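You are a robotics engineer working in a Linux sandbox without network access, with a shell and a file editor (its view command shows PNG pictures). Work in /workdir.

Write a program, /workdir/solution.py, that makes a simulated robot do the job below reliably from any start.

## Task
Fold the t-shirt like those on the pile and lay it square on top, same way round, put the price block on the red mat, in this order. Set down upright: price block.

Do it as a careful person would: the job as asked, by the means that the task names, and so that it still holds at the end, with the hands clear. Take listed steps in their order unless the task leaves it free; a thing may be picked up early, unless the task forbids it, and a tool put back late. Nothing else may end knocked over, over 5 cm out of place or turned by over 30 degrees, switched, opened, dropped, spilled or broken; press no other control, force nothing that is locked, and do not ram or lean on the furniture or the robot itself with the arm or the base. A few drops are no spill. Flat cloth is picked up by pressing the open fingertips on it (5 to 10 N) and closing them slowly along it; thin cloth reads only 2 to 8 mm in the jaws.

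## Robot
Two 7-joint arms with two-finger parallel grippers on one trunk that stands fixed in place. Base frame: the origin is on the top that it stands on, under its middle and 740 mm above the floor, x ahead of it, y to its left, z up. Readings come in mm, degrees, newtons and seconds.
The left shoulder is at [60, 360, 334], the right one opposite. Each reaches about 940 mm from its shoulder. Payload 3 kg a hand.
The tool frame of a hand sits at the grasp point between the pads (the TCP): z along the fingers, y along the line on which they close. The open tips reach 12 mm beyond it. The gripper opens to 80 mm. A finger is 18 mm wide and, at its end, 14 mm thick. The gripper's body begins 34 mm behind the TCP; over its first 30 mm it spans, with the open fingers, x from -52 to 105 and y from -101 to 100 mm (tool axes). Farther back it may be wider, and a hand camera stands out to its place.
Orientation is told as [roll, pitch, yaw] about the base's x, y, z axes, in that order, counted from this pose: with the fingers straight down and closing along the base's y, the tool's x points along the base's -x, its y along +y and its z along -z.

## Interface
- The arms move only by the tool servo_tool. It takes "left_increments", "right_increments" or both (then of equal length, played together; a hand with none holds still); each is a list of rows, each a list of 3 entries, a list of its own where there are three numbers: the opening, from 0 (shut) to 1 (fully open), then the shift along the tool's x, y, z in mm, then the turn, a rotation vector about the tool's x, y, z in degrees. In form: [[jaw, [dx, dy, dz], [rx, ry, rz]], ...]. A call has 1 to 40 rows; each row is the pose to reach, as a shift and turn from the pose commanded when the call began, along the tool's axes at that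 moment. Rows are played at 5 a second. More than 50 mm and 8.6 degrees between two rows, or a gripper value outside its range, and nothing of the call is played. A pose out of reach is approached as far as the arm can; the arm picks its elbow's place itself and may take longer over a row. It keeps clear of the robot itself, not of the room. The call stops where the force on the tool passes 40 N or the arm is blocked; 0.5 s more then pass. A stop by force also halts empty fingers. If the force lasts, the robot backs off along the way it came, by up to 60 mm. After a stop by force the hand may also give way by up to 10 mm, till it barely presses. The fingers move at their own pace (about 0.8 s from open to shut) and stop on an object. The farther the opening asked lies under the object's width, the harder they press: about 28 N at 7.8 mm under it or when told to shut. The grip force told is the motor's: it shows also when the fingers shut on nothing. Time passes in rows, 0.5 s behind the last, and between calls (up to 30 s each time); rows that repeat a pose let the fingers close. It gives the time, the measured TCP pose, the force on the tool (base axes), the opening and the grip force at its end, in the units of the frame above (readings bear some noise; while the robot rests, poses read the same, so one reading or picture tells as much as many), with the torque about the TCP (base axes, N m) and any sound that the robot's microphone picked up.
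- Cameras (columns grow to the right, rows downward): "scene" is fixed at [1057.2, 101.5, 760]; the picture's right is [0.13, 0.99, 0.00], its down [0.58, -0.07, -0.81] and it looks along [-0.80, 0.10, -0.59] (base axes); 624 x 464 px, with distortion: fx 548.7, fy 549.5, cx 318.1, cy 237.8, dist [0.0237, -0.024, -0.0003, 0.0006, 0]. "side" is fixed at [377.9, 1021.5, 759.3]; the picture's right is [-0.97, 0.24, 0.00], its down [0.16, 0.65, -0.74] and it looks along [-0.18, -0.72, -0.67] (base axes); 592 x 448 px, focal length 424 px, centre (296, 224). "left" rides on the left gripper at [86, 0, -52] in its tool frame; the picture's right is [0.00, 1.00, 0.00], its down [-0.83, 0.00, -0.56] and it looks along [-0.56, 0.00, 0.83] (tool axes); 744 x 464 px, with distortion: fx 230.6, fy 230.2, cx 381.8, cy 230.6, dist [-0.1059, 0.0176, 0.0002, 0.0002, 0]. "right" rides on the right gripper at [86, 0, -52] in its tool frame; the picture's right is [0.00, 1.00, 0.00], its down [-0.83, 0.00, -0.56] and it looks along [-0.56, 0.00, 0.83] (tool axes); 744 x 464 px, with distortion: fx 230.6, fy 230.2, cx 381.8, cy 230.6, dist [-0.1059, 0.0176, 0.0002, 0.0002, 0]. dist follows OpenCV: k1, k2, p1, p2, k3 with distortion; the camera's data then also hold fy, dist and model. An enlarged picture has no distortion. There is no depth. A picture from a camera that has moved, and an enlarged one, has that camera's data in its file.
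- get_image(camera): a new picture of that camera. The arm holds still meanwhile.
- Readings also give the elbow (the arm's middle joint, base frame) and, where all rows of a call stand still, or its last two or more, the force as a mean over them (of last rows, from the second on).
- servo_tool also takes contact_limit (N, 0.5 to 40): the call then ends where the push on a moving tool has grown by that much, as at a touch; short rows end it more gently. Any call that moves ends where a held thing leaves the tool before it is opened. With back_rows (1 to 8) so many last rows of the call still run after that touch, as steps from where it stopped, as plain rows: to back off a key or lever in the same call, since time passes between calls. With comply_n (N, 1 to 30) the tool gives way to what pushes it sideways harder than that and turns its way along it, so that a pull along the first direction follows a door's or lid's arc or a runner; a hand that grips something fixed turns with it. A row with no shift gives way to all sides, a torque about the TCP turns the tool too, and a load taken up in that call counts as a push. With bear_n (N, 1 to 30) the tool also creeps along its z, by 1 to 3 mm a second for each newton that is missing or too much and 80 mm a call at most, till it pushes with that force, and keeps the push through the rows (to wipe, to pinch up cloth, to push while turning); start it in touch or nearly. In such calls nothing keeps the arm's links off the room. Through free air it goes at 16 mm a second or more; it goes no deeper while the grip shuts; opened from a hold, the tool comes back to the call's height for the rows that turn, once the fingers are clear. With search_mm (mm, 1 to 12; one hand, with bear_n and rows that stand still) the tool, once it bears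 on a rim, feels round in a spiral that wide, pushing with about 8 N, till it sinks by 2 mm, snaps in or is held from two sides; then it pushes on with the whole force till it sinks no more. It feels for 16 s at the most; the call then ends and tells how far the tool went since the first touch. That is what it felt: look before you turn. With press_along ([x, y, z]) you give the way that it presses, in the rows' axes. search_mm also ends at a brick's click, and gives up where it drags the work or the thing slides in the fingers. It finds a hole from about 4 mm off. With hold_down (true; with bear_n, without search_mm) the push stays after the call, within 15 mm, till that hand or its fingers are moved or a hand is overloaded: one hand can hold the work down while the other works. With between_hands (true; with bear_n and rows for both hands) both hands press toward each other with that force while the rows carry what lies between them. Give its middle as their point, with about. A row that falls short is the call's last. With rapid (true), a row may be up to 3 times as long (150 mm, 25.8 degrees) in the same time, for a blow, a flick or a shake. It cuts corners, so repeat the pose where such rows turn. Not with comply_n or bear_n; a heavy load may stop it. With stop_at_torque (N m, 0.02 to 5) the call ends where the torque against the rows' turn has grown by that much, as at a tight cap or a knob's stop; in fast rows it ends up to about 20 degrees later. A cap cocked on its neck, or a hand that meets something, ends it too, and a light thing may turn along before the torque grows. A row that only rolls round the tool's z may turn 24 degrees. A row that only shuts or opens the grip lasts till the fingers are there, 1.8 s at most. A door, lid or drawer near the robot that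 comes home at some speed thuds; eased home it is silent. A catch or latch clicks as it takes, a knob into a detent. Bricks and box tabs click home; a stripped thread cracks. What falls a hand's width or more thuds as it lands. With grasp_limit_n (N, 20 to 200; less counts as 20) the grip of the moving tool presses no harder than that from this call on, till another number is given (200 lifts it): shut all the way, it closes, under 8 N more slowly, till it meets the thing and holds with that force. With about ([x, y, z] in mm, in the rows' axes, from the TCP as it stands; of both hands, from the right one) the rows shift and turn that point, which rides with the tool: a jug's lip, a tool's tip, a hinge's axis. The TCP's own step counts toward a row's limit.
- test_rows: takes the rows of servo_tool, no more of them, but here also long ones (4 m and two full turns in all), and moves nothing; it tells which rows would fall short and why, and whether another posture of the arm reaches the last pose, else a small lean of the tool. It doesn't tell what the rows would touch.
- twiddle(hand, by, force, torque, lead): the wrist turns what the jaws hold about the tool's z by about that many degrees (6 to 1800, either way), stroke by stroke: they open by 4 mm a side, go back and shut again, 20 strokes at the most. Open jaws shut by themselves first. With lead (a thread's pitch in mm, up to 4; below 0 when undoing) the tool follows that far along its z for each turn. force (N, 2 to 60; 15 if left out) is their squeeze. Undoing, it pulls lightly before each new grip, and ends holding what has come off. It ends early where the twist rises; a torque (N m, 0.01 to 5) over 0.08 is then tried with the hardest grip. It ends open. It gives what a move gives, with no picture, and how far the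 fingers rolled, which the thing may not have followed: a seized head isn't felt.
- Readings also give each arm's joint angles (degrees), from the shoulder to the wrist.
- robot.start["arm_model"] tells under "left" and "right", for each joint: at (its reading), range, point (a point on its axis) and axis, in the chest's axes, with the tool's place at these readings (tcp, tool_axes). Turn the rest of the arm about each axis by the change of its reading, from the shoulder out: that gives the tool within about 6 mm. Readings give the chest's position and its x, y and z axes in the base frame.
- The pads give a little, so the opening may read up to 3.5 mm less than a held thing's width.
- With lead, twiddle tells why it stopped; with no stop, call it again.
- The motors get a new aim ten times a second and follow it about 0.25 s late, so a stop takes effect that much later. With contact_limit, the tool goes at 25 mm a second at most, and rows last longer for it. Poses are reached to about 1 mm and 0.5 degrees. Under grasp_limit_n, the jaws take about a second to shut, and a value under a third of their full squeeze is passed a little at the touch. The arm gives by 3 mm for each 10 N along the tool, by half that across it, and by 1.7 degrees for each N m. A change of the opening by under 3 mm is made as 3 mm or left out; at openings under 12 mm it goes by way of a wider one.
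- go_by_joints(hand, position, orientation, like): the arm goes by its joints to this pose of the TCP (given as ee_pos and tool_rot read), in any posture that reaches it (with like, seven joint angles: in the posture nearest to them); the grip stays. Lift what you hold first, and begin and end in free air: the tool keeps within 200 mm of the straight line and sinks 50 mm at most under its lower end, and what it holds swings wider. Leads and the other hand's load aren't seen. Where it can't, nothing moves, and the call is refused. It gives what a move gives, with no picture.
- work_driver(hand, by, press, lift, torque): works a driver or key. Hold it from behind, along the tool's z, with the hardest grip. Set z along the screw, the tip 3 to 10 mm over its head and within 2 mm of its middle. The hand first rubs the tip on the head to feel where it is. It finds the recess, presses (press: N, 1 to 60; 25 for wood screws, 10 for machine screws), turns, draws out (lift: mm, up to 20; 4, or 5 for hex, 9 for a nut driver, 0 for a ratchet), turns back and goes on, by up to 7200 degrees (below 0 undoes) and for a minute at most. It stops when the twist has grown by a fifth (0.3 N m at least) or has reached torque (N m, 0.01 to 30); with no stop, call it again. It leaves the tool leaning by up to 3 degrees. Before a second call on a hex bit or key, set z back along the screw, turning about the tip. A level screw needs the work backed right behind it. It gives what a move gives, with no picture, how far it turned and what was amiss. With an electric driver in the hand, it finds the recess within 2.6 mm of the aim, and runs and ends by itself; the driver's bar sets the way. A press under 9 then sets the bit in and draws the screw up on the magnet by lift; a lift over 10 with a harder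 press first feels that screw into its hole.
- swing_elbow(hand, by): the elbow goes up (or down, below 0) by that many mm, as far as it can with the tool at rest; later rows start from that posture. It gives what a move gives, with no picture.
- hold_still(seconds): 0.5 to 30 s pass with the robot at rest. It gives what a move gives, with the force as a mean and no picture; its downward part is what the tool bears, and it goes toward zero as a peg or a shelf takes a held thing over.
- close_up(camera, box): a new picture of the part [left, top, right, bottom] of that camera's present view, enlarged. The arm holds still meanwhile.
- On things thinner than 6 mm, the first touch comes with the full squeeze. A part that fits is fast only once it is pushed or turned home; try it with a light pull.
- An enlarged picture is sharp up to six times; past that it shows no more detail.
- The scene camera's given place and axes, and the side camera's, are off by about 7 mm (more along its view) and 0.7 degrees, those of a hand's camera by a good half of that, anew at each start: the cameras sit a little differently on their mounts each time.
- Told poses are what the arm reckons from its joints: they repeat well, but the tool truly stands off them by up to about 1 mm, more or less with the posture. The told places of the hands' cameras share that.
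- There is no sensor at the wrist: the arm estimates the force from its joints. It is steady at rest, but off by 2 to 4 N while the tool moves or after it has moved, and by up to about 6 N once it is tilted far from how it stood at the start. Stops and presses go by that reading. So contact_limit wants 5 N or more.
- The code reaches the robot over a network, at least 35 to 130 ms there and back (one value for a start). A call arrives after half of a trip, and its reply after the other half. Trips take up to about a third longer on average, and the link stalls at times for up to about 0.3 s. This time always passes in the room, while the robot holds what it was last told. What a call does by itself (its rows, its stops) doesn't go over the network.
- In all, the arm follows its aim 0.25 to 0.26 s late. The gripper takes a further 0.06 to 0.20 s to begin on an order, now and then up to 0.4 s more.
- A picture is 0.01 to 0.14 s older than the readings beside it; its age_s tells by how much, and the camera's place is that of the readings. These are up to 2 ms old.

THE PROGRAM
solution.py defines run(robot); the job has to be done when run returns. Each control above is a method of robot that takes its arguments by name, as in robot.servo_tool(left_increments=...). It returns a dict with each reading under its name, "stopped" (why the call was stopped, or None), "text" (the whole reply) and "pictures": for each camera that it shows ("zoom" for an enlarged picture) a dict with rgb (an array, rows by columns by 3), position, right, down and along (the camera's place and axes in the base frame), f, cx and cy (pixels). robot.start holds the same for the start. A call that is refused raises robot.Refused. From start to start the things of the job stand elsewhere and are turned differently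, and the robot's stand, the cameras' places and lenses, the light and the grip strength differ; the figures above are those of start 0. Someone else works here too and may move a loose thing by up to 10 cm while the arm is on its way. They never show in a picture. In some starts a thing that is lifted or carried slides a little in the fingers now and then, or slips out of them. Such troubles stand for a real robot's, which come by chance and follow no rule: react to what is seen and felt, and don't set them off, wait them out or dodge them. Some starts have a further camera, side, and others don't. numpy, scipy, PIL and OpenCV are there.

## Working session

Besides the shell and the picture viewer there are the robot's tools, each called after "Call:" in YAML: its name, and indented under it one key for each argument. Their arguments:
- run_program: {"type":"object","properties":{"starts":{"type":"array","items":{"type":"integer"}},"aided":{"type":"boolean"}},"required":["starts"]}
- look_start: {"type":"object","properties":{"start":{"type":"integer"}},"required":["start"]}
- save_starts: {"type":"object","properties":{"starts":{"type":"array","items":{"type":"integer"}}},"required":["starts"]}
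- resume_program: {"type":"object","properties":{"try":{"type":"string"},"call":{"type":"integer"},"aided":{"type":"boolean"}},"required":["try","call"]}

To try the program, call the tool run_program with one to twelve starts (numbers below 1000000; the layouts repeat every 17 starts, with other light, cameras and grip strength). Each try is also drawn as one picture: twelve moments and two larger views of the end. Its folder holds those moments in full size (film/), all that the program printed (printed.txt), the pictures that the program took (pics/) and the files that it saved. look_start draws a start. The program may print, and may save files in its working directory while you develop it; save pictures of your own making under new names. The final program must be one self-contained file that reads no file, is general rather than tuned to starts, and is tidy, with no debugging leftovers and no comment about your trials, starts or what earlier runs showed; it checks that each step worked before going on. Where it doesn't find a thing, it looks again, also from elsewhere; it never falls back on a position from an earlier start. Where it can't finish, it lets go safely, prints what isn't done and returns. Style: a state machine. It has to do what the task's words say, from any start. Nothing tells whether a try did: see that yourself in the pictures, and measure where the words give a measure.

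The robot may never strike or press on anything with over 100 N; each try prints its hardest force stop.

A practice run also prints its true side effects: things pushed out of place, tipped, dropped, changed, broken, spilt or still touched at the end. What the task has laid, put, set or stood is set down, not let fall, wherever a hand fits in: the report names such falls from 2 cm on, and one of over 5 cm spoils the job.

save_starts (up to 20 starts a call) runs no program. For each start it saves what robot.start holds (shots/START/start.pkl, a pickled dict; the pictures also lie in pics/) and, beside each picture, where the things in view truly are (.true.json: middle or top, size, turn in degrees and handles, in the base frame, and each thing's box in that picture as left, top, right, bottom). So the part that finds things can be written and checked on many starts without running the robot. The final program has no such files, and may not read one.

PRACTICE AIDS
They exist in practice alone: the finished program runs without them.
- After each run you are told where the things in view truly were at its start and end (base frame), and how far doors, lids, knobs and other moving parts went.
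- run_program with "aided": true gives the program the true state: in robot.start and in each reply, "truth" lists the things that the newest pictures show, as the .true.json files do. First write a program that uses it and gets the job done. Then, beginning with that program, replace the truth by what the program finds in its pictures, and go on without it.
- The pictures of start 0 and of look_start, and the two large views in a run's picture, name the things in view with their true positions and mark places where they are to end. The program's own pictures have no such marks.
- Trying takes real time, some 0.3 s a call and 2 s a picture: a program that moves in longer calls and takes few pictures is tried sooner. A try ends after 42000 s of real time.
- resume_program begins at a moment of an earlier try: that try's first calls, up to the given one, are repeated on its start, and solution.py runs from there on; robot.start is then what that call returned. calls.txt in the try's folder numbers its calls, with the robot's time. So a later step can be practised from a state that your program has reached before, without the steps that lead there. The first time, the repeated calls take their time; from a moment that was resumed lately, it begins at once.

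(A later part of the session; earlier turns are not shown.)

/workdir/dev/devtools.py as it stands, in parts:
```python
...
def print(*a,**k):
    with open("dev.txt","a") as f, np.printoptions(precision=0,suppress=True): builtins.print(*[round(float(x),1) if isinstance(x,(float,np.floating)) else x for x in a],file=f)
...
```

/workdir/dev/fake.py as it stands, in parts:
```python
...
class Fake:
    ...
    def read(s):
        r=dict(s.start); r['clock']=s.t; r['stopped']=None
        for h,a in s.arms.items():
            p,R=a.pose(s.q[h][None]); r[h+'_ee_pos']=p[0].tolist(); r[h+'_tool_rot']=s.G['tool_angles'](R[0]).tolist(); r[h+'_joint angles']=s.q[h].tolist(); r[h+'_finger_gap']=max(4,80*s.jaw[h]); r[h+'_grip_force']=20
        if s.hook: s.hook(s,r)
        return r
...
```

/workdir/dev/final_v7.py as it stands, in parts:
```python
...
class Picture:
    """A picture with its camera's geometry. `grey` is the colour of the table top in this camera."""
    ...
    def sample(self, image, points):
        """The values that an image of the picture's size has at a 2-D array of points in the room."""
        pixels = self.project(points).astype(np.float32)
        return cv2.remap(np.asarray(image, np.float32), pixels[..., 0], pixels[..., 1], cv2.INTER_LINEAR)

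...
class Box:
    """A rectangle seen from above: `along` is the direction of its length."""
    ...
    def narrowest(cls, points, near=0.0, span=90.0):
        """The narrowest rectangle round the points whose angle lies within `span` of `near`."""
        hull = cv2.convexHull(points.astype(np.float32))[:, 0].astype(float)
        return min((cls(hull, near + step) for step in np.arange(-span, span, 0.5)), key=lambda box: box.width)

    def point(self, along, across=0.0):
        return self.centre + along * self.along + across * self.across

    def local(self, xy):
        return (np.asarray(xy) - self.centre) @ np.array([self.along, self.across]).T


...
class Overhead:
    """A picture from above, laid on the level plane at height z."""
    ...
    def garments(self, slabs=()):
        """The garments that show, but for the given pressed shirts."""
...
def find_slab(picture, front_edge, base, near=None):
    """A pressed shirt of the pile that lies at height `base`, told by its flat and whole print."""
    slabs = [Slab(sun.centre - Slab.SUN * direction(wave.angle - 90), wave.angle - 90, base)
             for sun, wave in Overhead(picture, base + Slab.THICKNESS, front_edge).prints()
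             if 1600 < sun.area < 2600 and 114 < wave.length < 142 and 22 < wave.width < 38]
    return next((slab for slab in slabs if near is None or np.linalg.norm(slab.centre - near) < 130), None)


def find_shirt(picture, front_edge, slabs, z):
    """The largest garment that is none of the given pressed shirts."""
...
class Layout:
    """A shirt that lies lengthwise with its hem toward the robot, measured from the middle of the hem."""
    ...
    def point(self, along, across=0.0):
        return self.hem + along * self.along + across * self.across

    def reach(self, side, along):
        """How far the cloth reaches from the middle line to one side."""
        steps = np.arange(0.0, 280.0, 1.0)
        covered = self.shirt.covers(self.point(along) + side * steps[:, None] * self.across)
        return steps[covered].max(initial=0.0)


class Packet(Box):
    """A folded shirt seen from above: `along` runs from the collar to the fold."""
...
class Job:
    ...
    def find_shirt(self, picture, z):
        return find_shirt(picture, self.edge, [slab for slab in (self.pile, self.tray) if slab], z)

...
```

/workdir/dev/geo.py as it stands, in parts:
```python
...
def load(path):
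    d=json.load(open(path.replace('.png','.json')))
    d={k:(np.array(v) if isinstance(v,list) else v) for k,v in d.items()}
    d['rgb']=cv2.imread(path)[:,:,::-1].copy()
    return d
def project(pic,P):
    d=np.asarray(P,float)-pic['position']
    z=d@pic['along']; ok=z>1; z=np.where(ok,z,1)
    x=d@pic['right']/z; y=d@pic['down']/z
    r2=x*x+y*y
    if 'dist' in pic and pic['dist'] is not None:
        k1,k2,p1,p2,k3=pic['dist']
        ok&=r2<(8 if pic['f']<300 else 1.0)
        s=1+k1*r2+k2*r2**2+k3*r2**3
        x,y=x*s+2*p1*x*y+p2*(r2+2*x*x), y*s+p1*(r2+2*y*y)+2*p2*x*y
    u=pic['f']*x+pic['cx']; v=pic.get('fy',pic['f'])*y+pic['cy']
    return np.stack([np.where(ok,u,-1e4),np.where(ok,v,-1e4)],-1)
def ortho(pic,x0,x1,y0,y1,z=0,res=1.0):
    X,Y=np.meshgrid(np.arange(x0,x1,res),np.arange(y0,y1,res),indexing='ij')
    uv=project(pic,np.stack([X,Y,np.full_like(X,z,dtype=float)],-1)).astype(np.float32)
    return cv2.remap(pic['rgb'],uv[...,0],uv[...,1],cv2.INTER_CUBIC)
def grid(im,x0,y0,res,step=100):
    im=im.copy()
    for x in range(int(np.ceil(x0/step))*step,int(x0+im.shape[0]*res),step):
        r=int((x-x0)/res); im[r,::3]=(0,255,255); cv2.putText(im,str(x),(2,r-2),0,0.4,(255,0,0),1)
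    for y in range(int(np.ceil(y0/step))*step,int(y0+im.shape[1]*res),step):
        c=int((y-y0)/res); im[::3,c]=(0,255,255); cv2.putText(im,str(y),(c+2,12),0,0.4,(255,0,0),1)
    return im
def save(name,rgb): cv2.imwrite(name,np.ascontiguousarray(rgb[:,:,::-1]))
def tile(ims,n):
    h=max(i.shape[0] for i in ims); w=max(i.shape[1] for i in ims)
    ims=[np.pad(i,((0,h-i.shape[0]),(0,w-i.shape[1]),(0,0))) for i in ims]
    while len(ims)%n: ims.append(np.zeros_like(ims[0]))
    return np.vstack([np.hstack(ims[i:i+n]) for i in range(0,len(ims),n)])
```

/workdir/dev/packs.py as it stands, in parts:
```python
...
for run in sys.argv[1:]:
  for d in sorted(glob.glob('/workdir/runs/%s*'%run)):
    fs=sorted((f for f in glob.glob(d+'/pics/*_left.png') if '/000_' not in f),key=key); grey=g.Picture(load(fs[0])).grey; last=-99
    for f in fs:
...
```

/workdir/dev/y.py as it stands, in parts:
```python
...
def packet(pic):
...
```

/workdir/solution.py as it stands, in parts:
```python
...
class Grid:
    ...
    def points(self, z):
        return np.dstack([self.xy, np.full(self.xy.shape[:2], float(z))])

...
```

View /tmp/s.png

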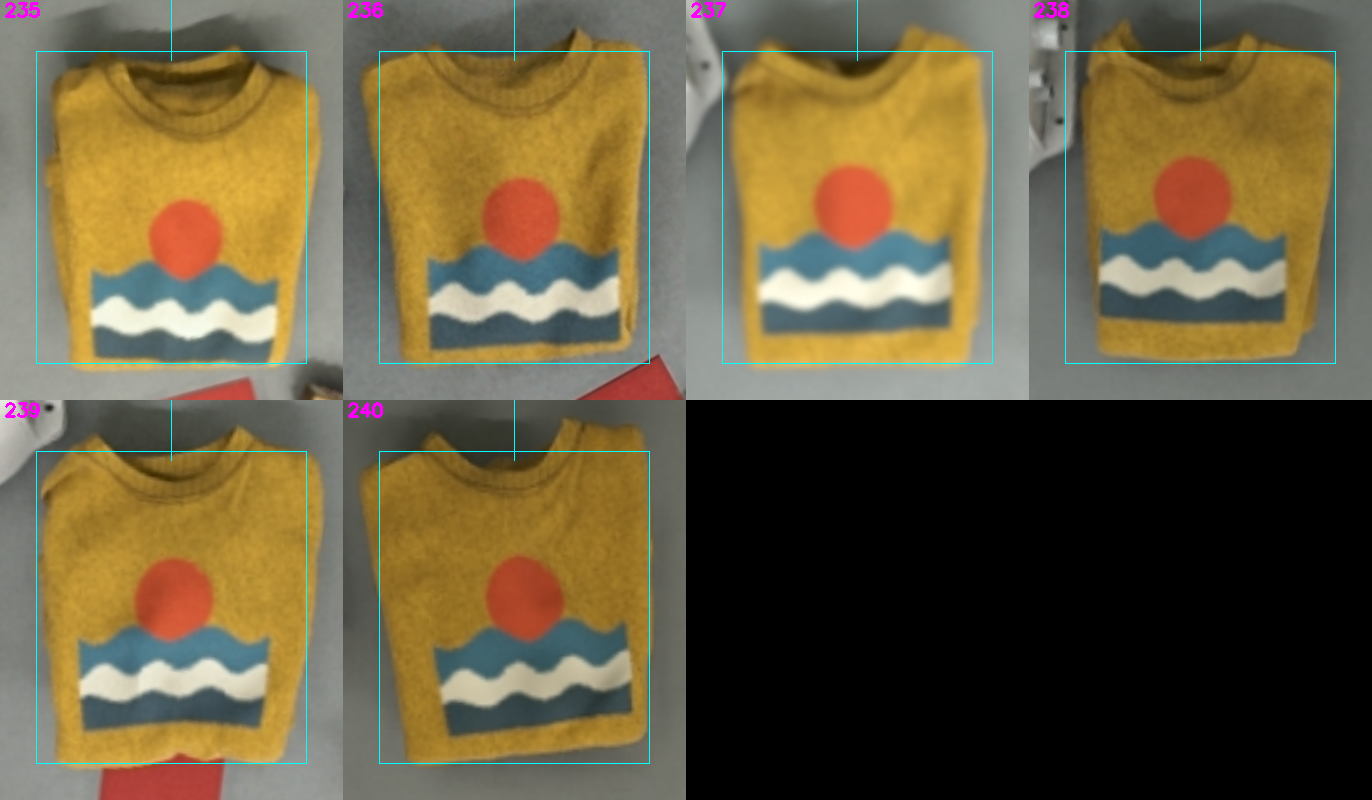

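```bash
cd /workdir/dev; cat > taper.py <<'E'
"""taper.py RUN...: widths of the strip before the last fold, and of the packet on the table"""
import sys,glob,os,re
from geo import *
G={}; exec(open('/workdir/dev/final_v7.py').read(),G); g=type('g',(),G)
ims=[]
for run in sys.argv[1:]:
  for d in sorted(glob.glob('/workdir/runs/%s*'%run)):
    fs=sorted(f for f in glob.glob(d+'/pics/*_left.png') if '/000_' not in f)
    grey=g.Picture(load(fs[0])).grey
    strip=packet=None; last=None
    for f in fs:
        j=json.load(open(f.replace('.png','.json')))
        if j['position'][2]<400 or abs(j['position'][1])>120: continue
        p=load(f); P=g.Picture(p,grey)
        try: sh=g.find_shirt(P,560,[],10.0)
        except Exception as e: continue
        if sh is None: continue
        b=g.Box.narrowest(sh.outline,0,20)
        if 350<b.length<480 and b.width<230 and sh.sun is None: last=(f,p,sh)
        elif b.length<270 and b.width<215 and sh.sun is not None and last is not None: strip=last; packet=(f,p,sh)
    if packet is None: print(d,'none'); continue
    L=g.Layout(strip[2]); ws=[(L.reach(-1,a),L.reach(1,a)) for a in (25,100,200,240,300,360)]
    pk=g.Packet(packet[2]); l=pk.local(packet[2].grid.xy[packet[2].mask])
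    pw=[np.ptp(l[np.abs(l[:,0]-a)<3,1]) for a in (-pk.length/2+45,0,pk.length/2-25)]
    print(d[-3:],'strip',' '.join('%3.0f'%(a+b) for a,b in ws),'| packet collar/mid/fold',np.round(pw))
    c=L.point(215); ims.append(np.vstack([ortho(strip[1],c[0]-240,c[0]+240,c[1]-120,c[1]+120,10,1.6),ortho(packet[1],pk.centre[0]-140,pk.centre[0]+140,c[1]-120,c[1]+120,12,1.6)]))
    cv2.putText(ims[-1],d[-3:],(4,16),0,0.6,(255,0,255),2)
save('/tmp/t.png',tile(ims,9))
E
python3 taper.py 083 084
```

```text
223 strip 156 165 163 163 159 151 | packet collar/mid/fold [178. 178. 170.]
224 strip 168 171 172 168 167 159 | packet collar/mid/fold [184. 182. 170.]
225 strip 151 151 153 153 151 147 | packet collar/mid/fold [176. 174. 166.]
226 strip 171 173 173 173 171 167 | packet collar/mid/fold [184. 182. 174.]
227 strip 153 163 164 161 159 155 | packet collar/mid/fold [180. 178. 170.]
228 strip 167 175 176 172 167 164 | packet collar/mid/fold [174. 180. 178.]
229 strip 157 162 162 159 156 147 | packet collar/mid/fold [178. 178. 168.]
230 strip 159 165 161 161 157 155 | packet collar/mid/fold [187. 185. 177.]
231 strip 162 161 157 155 149 139 | packet collar/mid/fold [178. 176. 168.]
232 strip 149 155 161 161 161 159 | packet collar/mid/fold [176. 176. 168.]
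233 strip 151 161 159 162 159 153 | packet collar/mid/fold [178. 176. 168.]
234 strip 149 166 172 170 170 166 | packet collar/mid/fold [179. 180. 178.]
235 strip 155 165 161 159 155 154 | packet collar/mid/fold [176. 176. 166.]
236 strip 159 163 163 161 159 159 | packet collar/mid/fold [178. 176. 168.]
237 strip 152 161 159 157 155 148 | packet collar/mid/fold [178. 174. 169.]
238 strip 137 141 143 141 140 134 | packet collar/mid/fold [174. 172. 164.]
239 strip 163 170 172 172 168 160 | packet collar/mid/fold [163. 179. 181.]
240 strip 155 163 173 171 171 175 | packet collar/mid/fold [166. 174. 180.]
```

View /tmp/t.png

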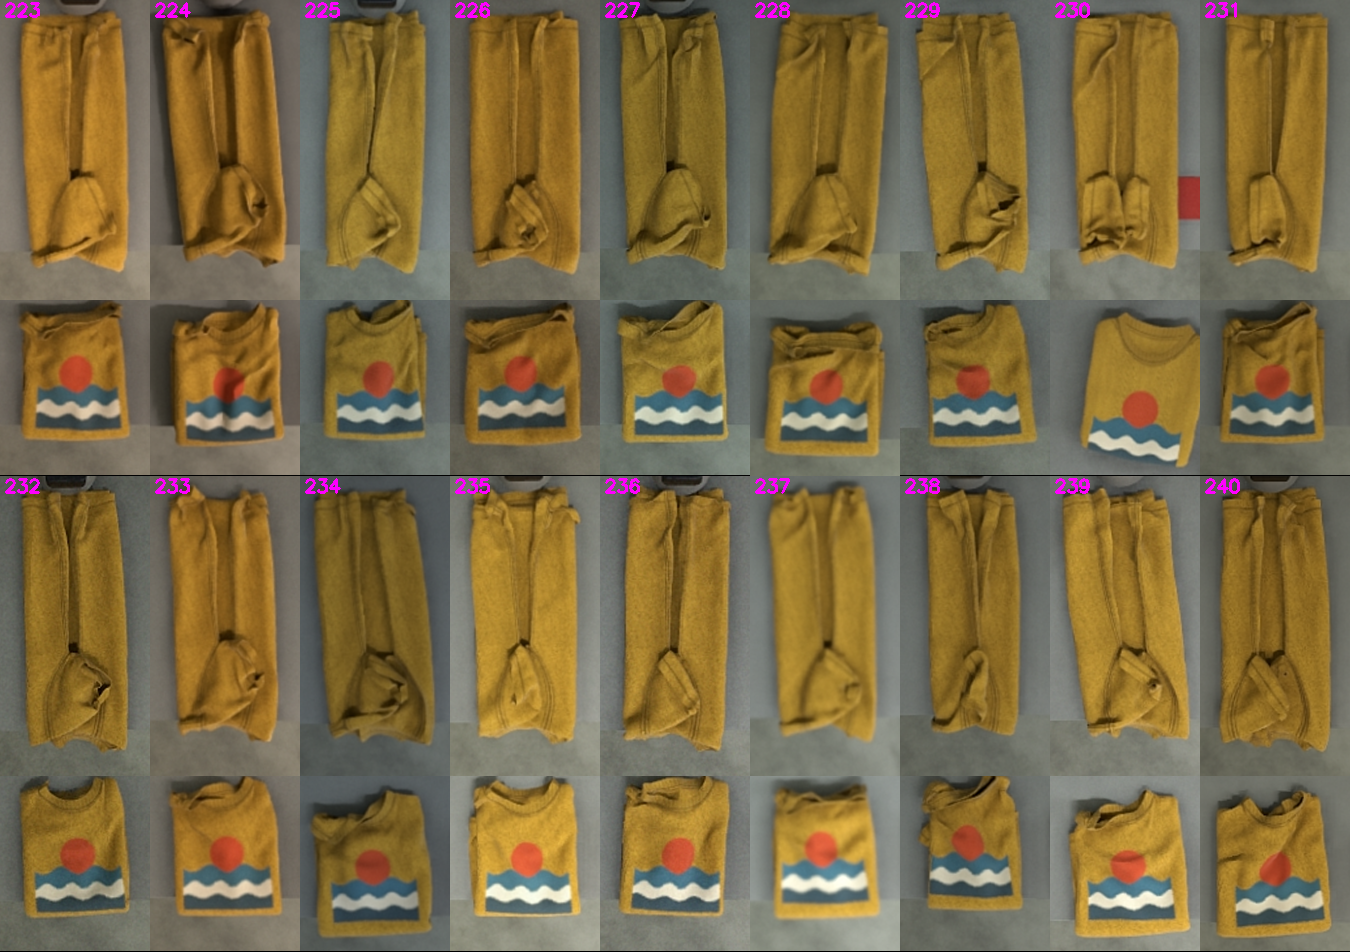

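```bash
cd /workdir/dev; cat > ends3.py <<'E'
"""ends3.py RUN...: the final outline against the outline that the pile showed at the start"""
import sys,glob
from geo import *
G={}; exec(open('/workdir/dev/final_v7.py').read(),G); g=type('g',(),G)
ims=[]
for run in sys.argv[1:]:
  for d in sorted(glob.glob('/workdir/runs/%s*'%run)):
    fs=sorted(f for f in glob.glob(d+'/pics/*_left.png') if '/000_' not in f)
    first=None; grey=g.Picture(load(fs[0])).grey
    for f in fs[:9]:
        p=load(f); s=g.find_slab(g.Picture(p,grey),500,42)
        if s is not None and (first is None or np.linalg.norm(p['position'][:2]-s.centre)<best): first=s; p0=p; best=np.linalg.norm(p['position'][:2]-s.centre)
    cand=[f for f in fs[-24:] if load(f)['position'][2]>400 and np.linalg.norm(load(f)['position'][:2]-[max(first.centre[0],170),first.centre[1]])<32]
    p=load(cand[-1])
    def patch(p,z): return min(g.Overhead(g.Picture(p,grey),z,500,1.0).garments(),key=lambda s:np.linalg.norm(s.centre-first.centre))
    a,b=patch(p0,58),patch(p,74)
    la,lb=[first.local(s.grid.xy[s.mask]) for s in (a,b)]
    out=[]
    for st in (-75,0,85):
        A,B=[l[np.abs(l[:,0]-st)<6,1] for l in (la,lb)]; out+=[A.min()-B.min(),B.max()-A.max()]
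    ends=[]
    for st in (-55,55):
        A,B=[l[np.abs(l[:,1]-st)<12,0] for l in (la,lb)]; ends+=[A.min()-B.min(),B.max()-A.max()]
    hull=cv2.convexHull(la.astype(np.float32)); over=max(-cv2.pointPolygonTest(hull,(float(x),float(y)),True) for x,y in first.local(b.outline))
    m=b.mask.astype(np.uint8); body=cv2.morphologyEx(m,cv2.MORPH_OPEN,cv2.getStructuringElement(cv2.MORPH_ELLIPSE,(41,41)))
    flap=(cv2.distanceTransform(1-body,cv2.DIST_L2,5)*m).max()
    ba,bb=[g.Box.narrowest(s.outline,first.angle,20) for s in (a,b)]
    print(d[-3:],'pile %.0fx%.0f shirt %.0fx%.0f'%(ba.length,ba.width,bb.length,bb.width),'sides',np.round(out).astype(int),'ends',np.round(ends).astype(int),'over %.0f flap %.0f'%(over,flap))
    A,C=np.meshgrid(np.arange(-145,145,1.),np.arange(-120,120,1.),indexing='ij')
    pts=np.dstack([first.centre+A[...,None]*first.along+C[...,None]*first.across,np.full(A.shape,74.)])
    P=g.Picture(p,grey); im=np.ascontiguousarray(P.sample(P.rgb,pts).astype(np.uint8))
    o=first.local(a.outline); 
    for x,y in o: cv2.circle(im,(int(y+120),int(x+145)),0,(0,255,255))
    cv2.putText(im,d[-3:],(4,16),0,0.6,(255,0,255),2); ims.append(im)
save('/tmp/s.png',tile(ims,6))
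E
python3 ends3.py 083 084
```

```text
223 pile 222x181 shirt 239x188 sides [ 6  0 -3  5 -5 -4] ends [-2 12  7 13] over 16 flap 4
224 pile 221x182 shirt 230x186 sides [-4  8 -5  6 -9  3] ends [-6 11 -2  3] over 14 flap 4
225 pile 214x184 shirt 228x178 sides [  6 -12  -1  -9  -5  -9] ends [ 2  4 14  4] over 14 flap 8
226 pile 222x182 shirt 241x198 sides [ 9  8  4  4 -1 -6] ends [ 2  9 11  8] over 21 flap 4
227 pile 220x182 shirt 231x186 sides [ 0  5 -4 -3 -5 -4] ends [0 9 5 9] over 14 flap 5
228 pile 219x189 shirt 241x202 sides [13  2  4  2 -1 -7] ends [ 5 10 13  5] over 19 flap 4
229 pile 216x183 shirt 230x181 sides [-5 -7 -3 -4 -7 -4] ends [ 0 10  5  6] over 13 flap 5
230 pile 217x179 shirt 240x182 sides [10 -5  0 -2 -7  4] ends [-1 18 17  5] over 21 flap 4
231 pile 217x177 shirt 239x185 sides [-2  6 -2  6 -5 -4] ends [15  4 12  7] over 18 flap 5
232 pile 217x180 shirt 229x194 sides [13 -1  9 -2  1 -7] ends [-2 11 -1 10] over 14 flap 4
233 pile 215x183 shirt 224x179 sides [-2 -5 -3 -3 -2 -7] ends [-5 10 -3 15] over 15 flap 5
234 pile 217x186 shirt 234x199 sides [-3 14 -7 12 -4 -1] ends [-2 18  1 15] over 20 flap 6
235 pile 213x179 shirt 232x189 sides [-4 11 -1  7 -9 -5] ends [ 0 13  3  7] over 15 flap 6
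236 pile 217x187 shirt 229x198 sides [ 16  -4   2  -8  -3 -10] ends [ 2  8 12  0] over 18 flap 4
237 pile 210x184 shirt 236x177 sides [-1 -8 -5 -6 -4 -9] ends [ 6 40 13 13] over 17 flap 5
238 pile 209x173 shirt 233x179 sides [-1 10 -3  1 -6 -6] ends [25  1 11  6] over 25 flap 29
239 pile 217x180 shirt 241x196 sides [ 1 14  3  9 -2 -5] ends [ 8 10 15  7] over 18 flap 5
240 pile 221x178 shirt 236x201 sides [19  5  8  5 -2  1] ends [12  2 20 -9] over 30 flap 6
```

View /tmp/s.png

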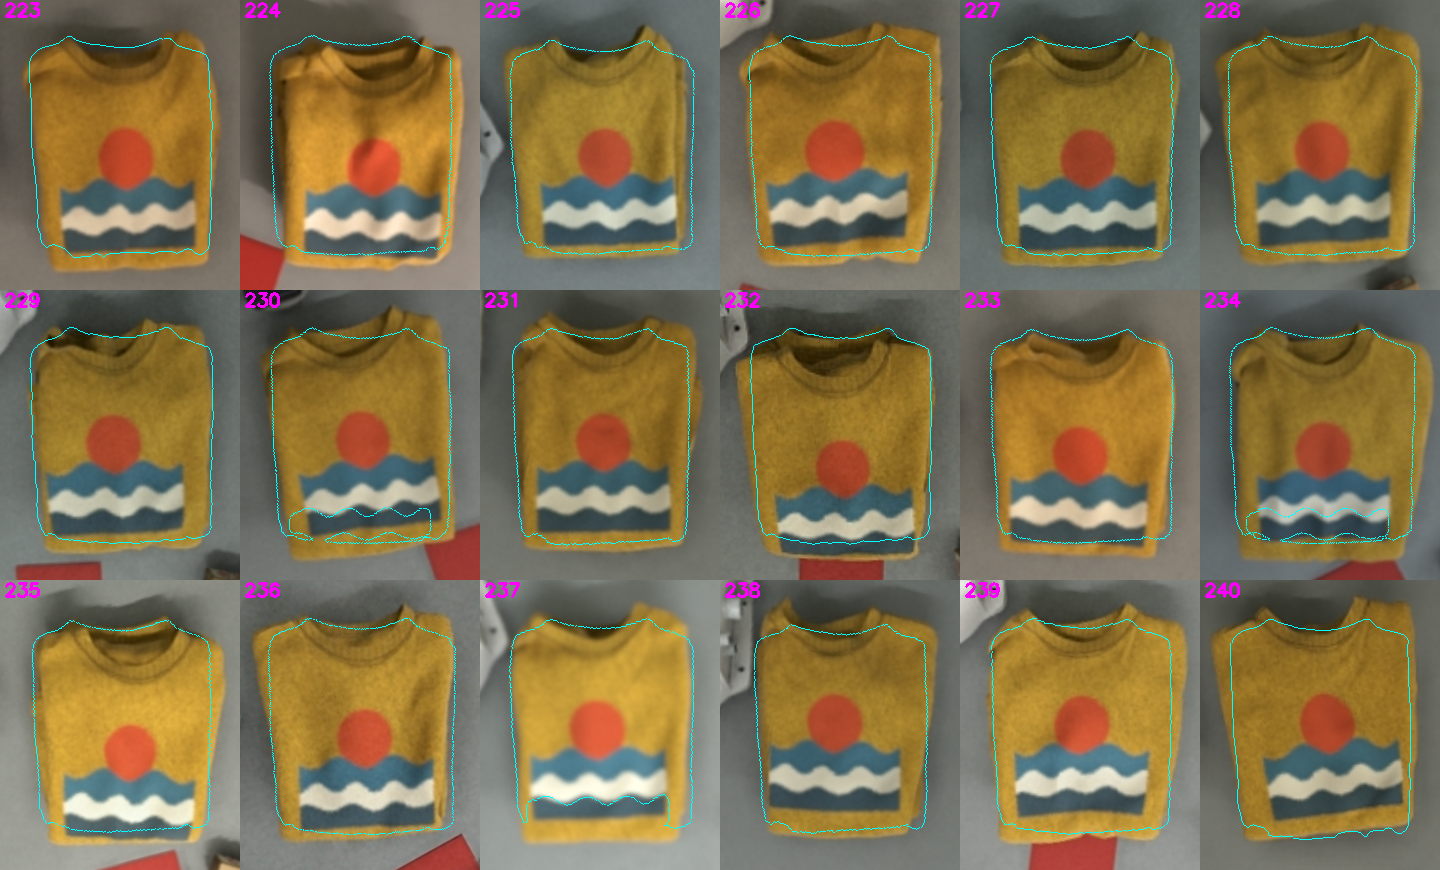

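```bash
cd /workdir/dev; python3 - <<'E'
import glob
from geo import *
G={}; exec(open('/workdir/dev/final_v7.py').read(),G); g=type('g',(),G)
d='/workdir/runs/084_start238'
fs=sorted(f for f in glob.glob(d+'/pics/*_left.png') if '/000_' not in f); grey=g.Picture(load(fs[0])).grey
c=np.array([95,570])
cand=[f for f in fs[-24:] if load(f)['position'][2]>400 and np.linalg.norm(load(f)['position'][:2]-[170,570])<32]
p=load(cand[-1]); P=g.Picture(p,grey)
b=min(g.Overhead(P,74,500,1.0).garments(),key=lambda s:np.linalg.norm(s.centre-c))
m=b.mask.astype(np.uint8); body=cv2.morphologyEx(m,cv2.MORPH_OPEN,cv2.getStructuringElement(cv2.MORPH_ELLIPSE,(41,41)))
D=cv2.distanceTransform(1-body,cv2.DIST_L2,5)*m; i=np.unravel_index(D.argmax(),D.shape); print('max at',b.grid.xy[i],D.max())
print('collar half',(D*(b.grid.xy[...,0]<95)).max())
im=np.ascontiguousarray(P.sample(P.rgb,b.grid.points(74)).astype(np.uint8)); a=im.copy()
cv2.drawContours(a,cv2.findContours(m,cv2.RETR_LIST,cv2.CHAIN_APPROX_NONE)[0],-1,(0,255,255),1); cv2.circle(a,(int(i[1]),int(i[0])),5,(255,0,255),1)
r,cc=np.nonzero(m); s=np.s_[max(r.min()-25,0):r.max()+25,max(cc.min()-25,0):cc.max()+25]
ims=[cv2.resize(x[s],None,fx=1.5,fy=1.5) for x in (im,a)]
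ends=[cv2.resize(cv2.imread(sorted(glob.glob('/workdir/runs/084_start%d/film/*.png'%n))[-1])[:,:,::-1],(480,357)) for n in range(235,241)]
top=tile(ims,2); bot=tile(ends,3)
save('/tmp/t.png',tile([top,bot[:357],bot[357:]],1))
E
cd /workdir; cmp solution.py runs/084_start240/solution.py && cmp solution.py runs/083_start223/solution.py && echo "same file in all 18"; grep -nE "open\(|truth|imwrite|pickle|\.json" solution.py
```

```text
max at [154.  663.5] 28.990694
collar half 10.7876
same file in all 18
```

View /tmp/t.png

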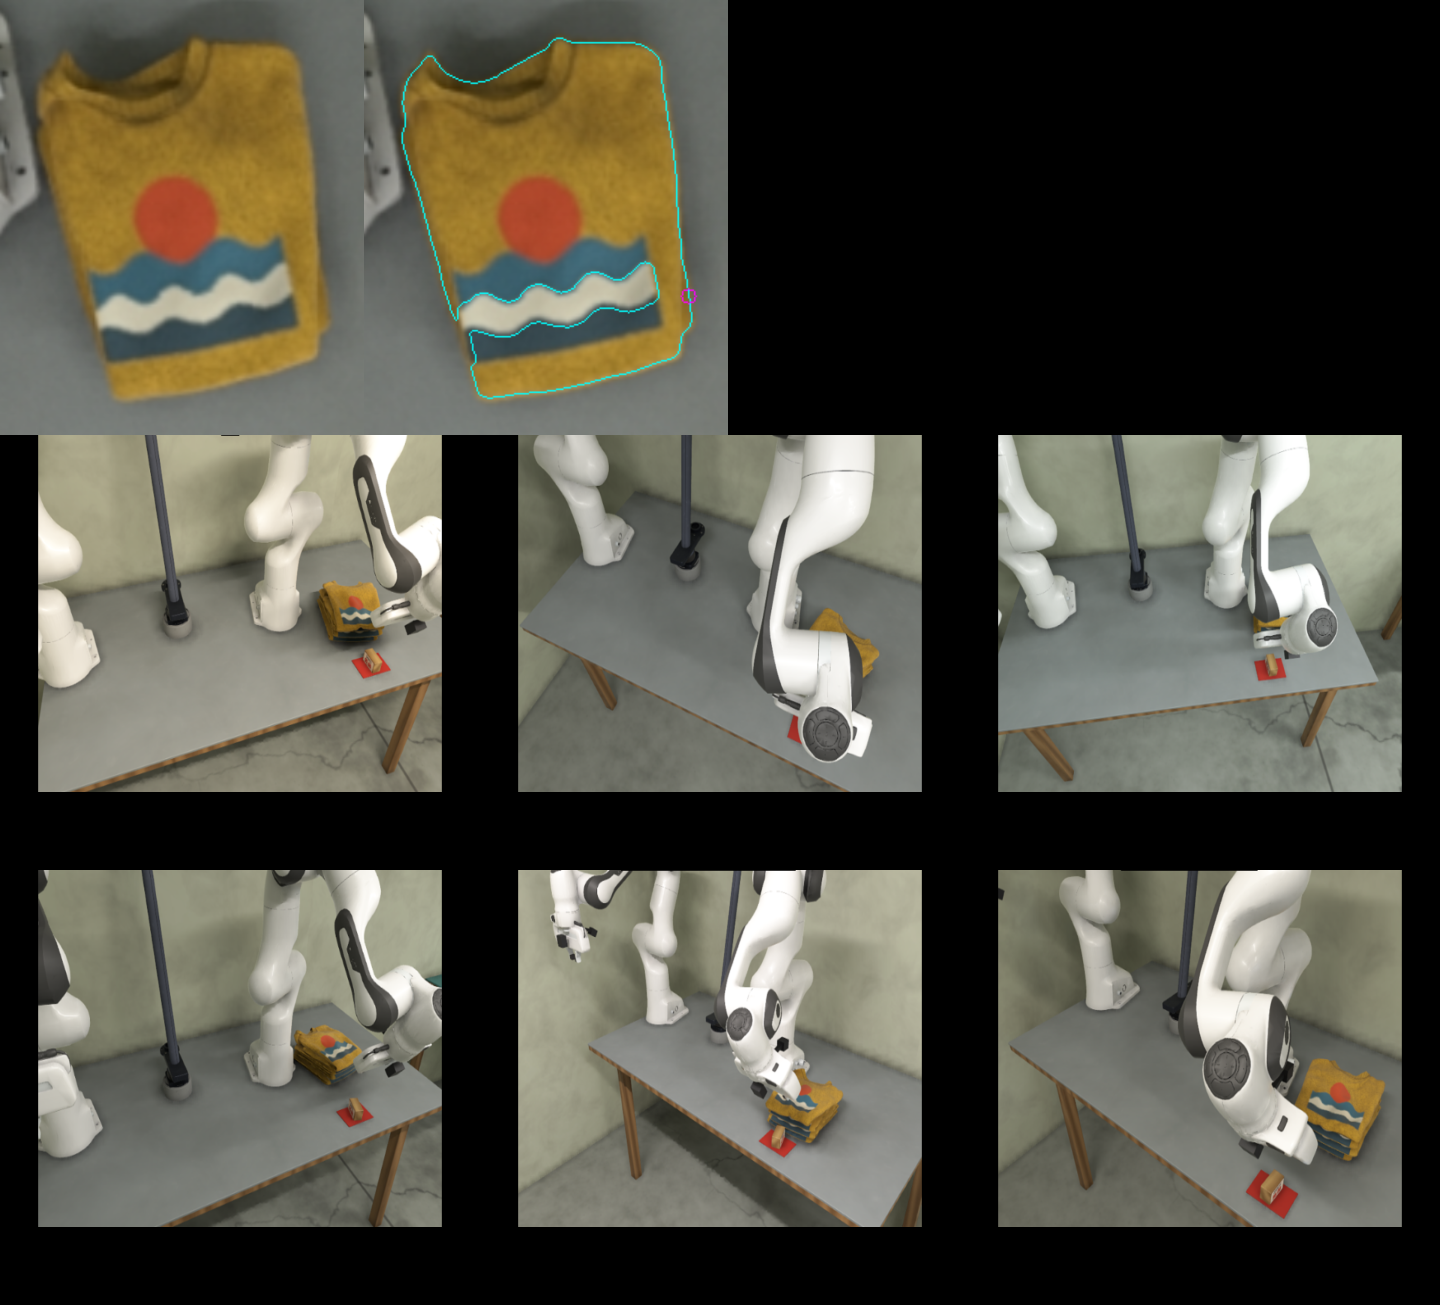

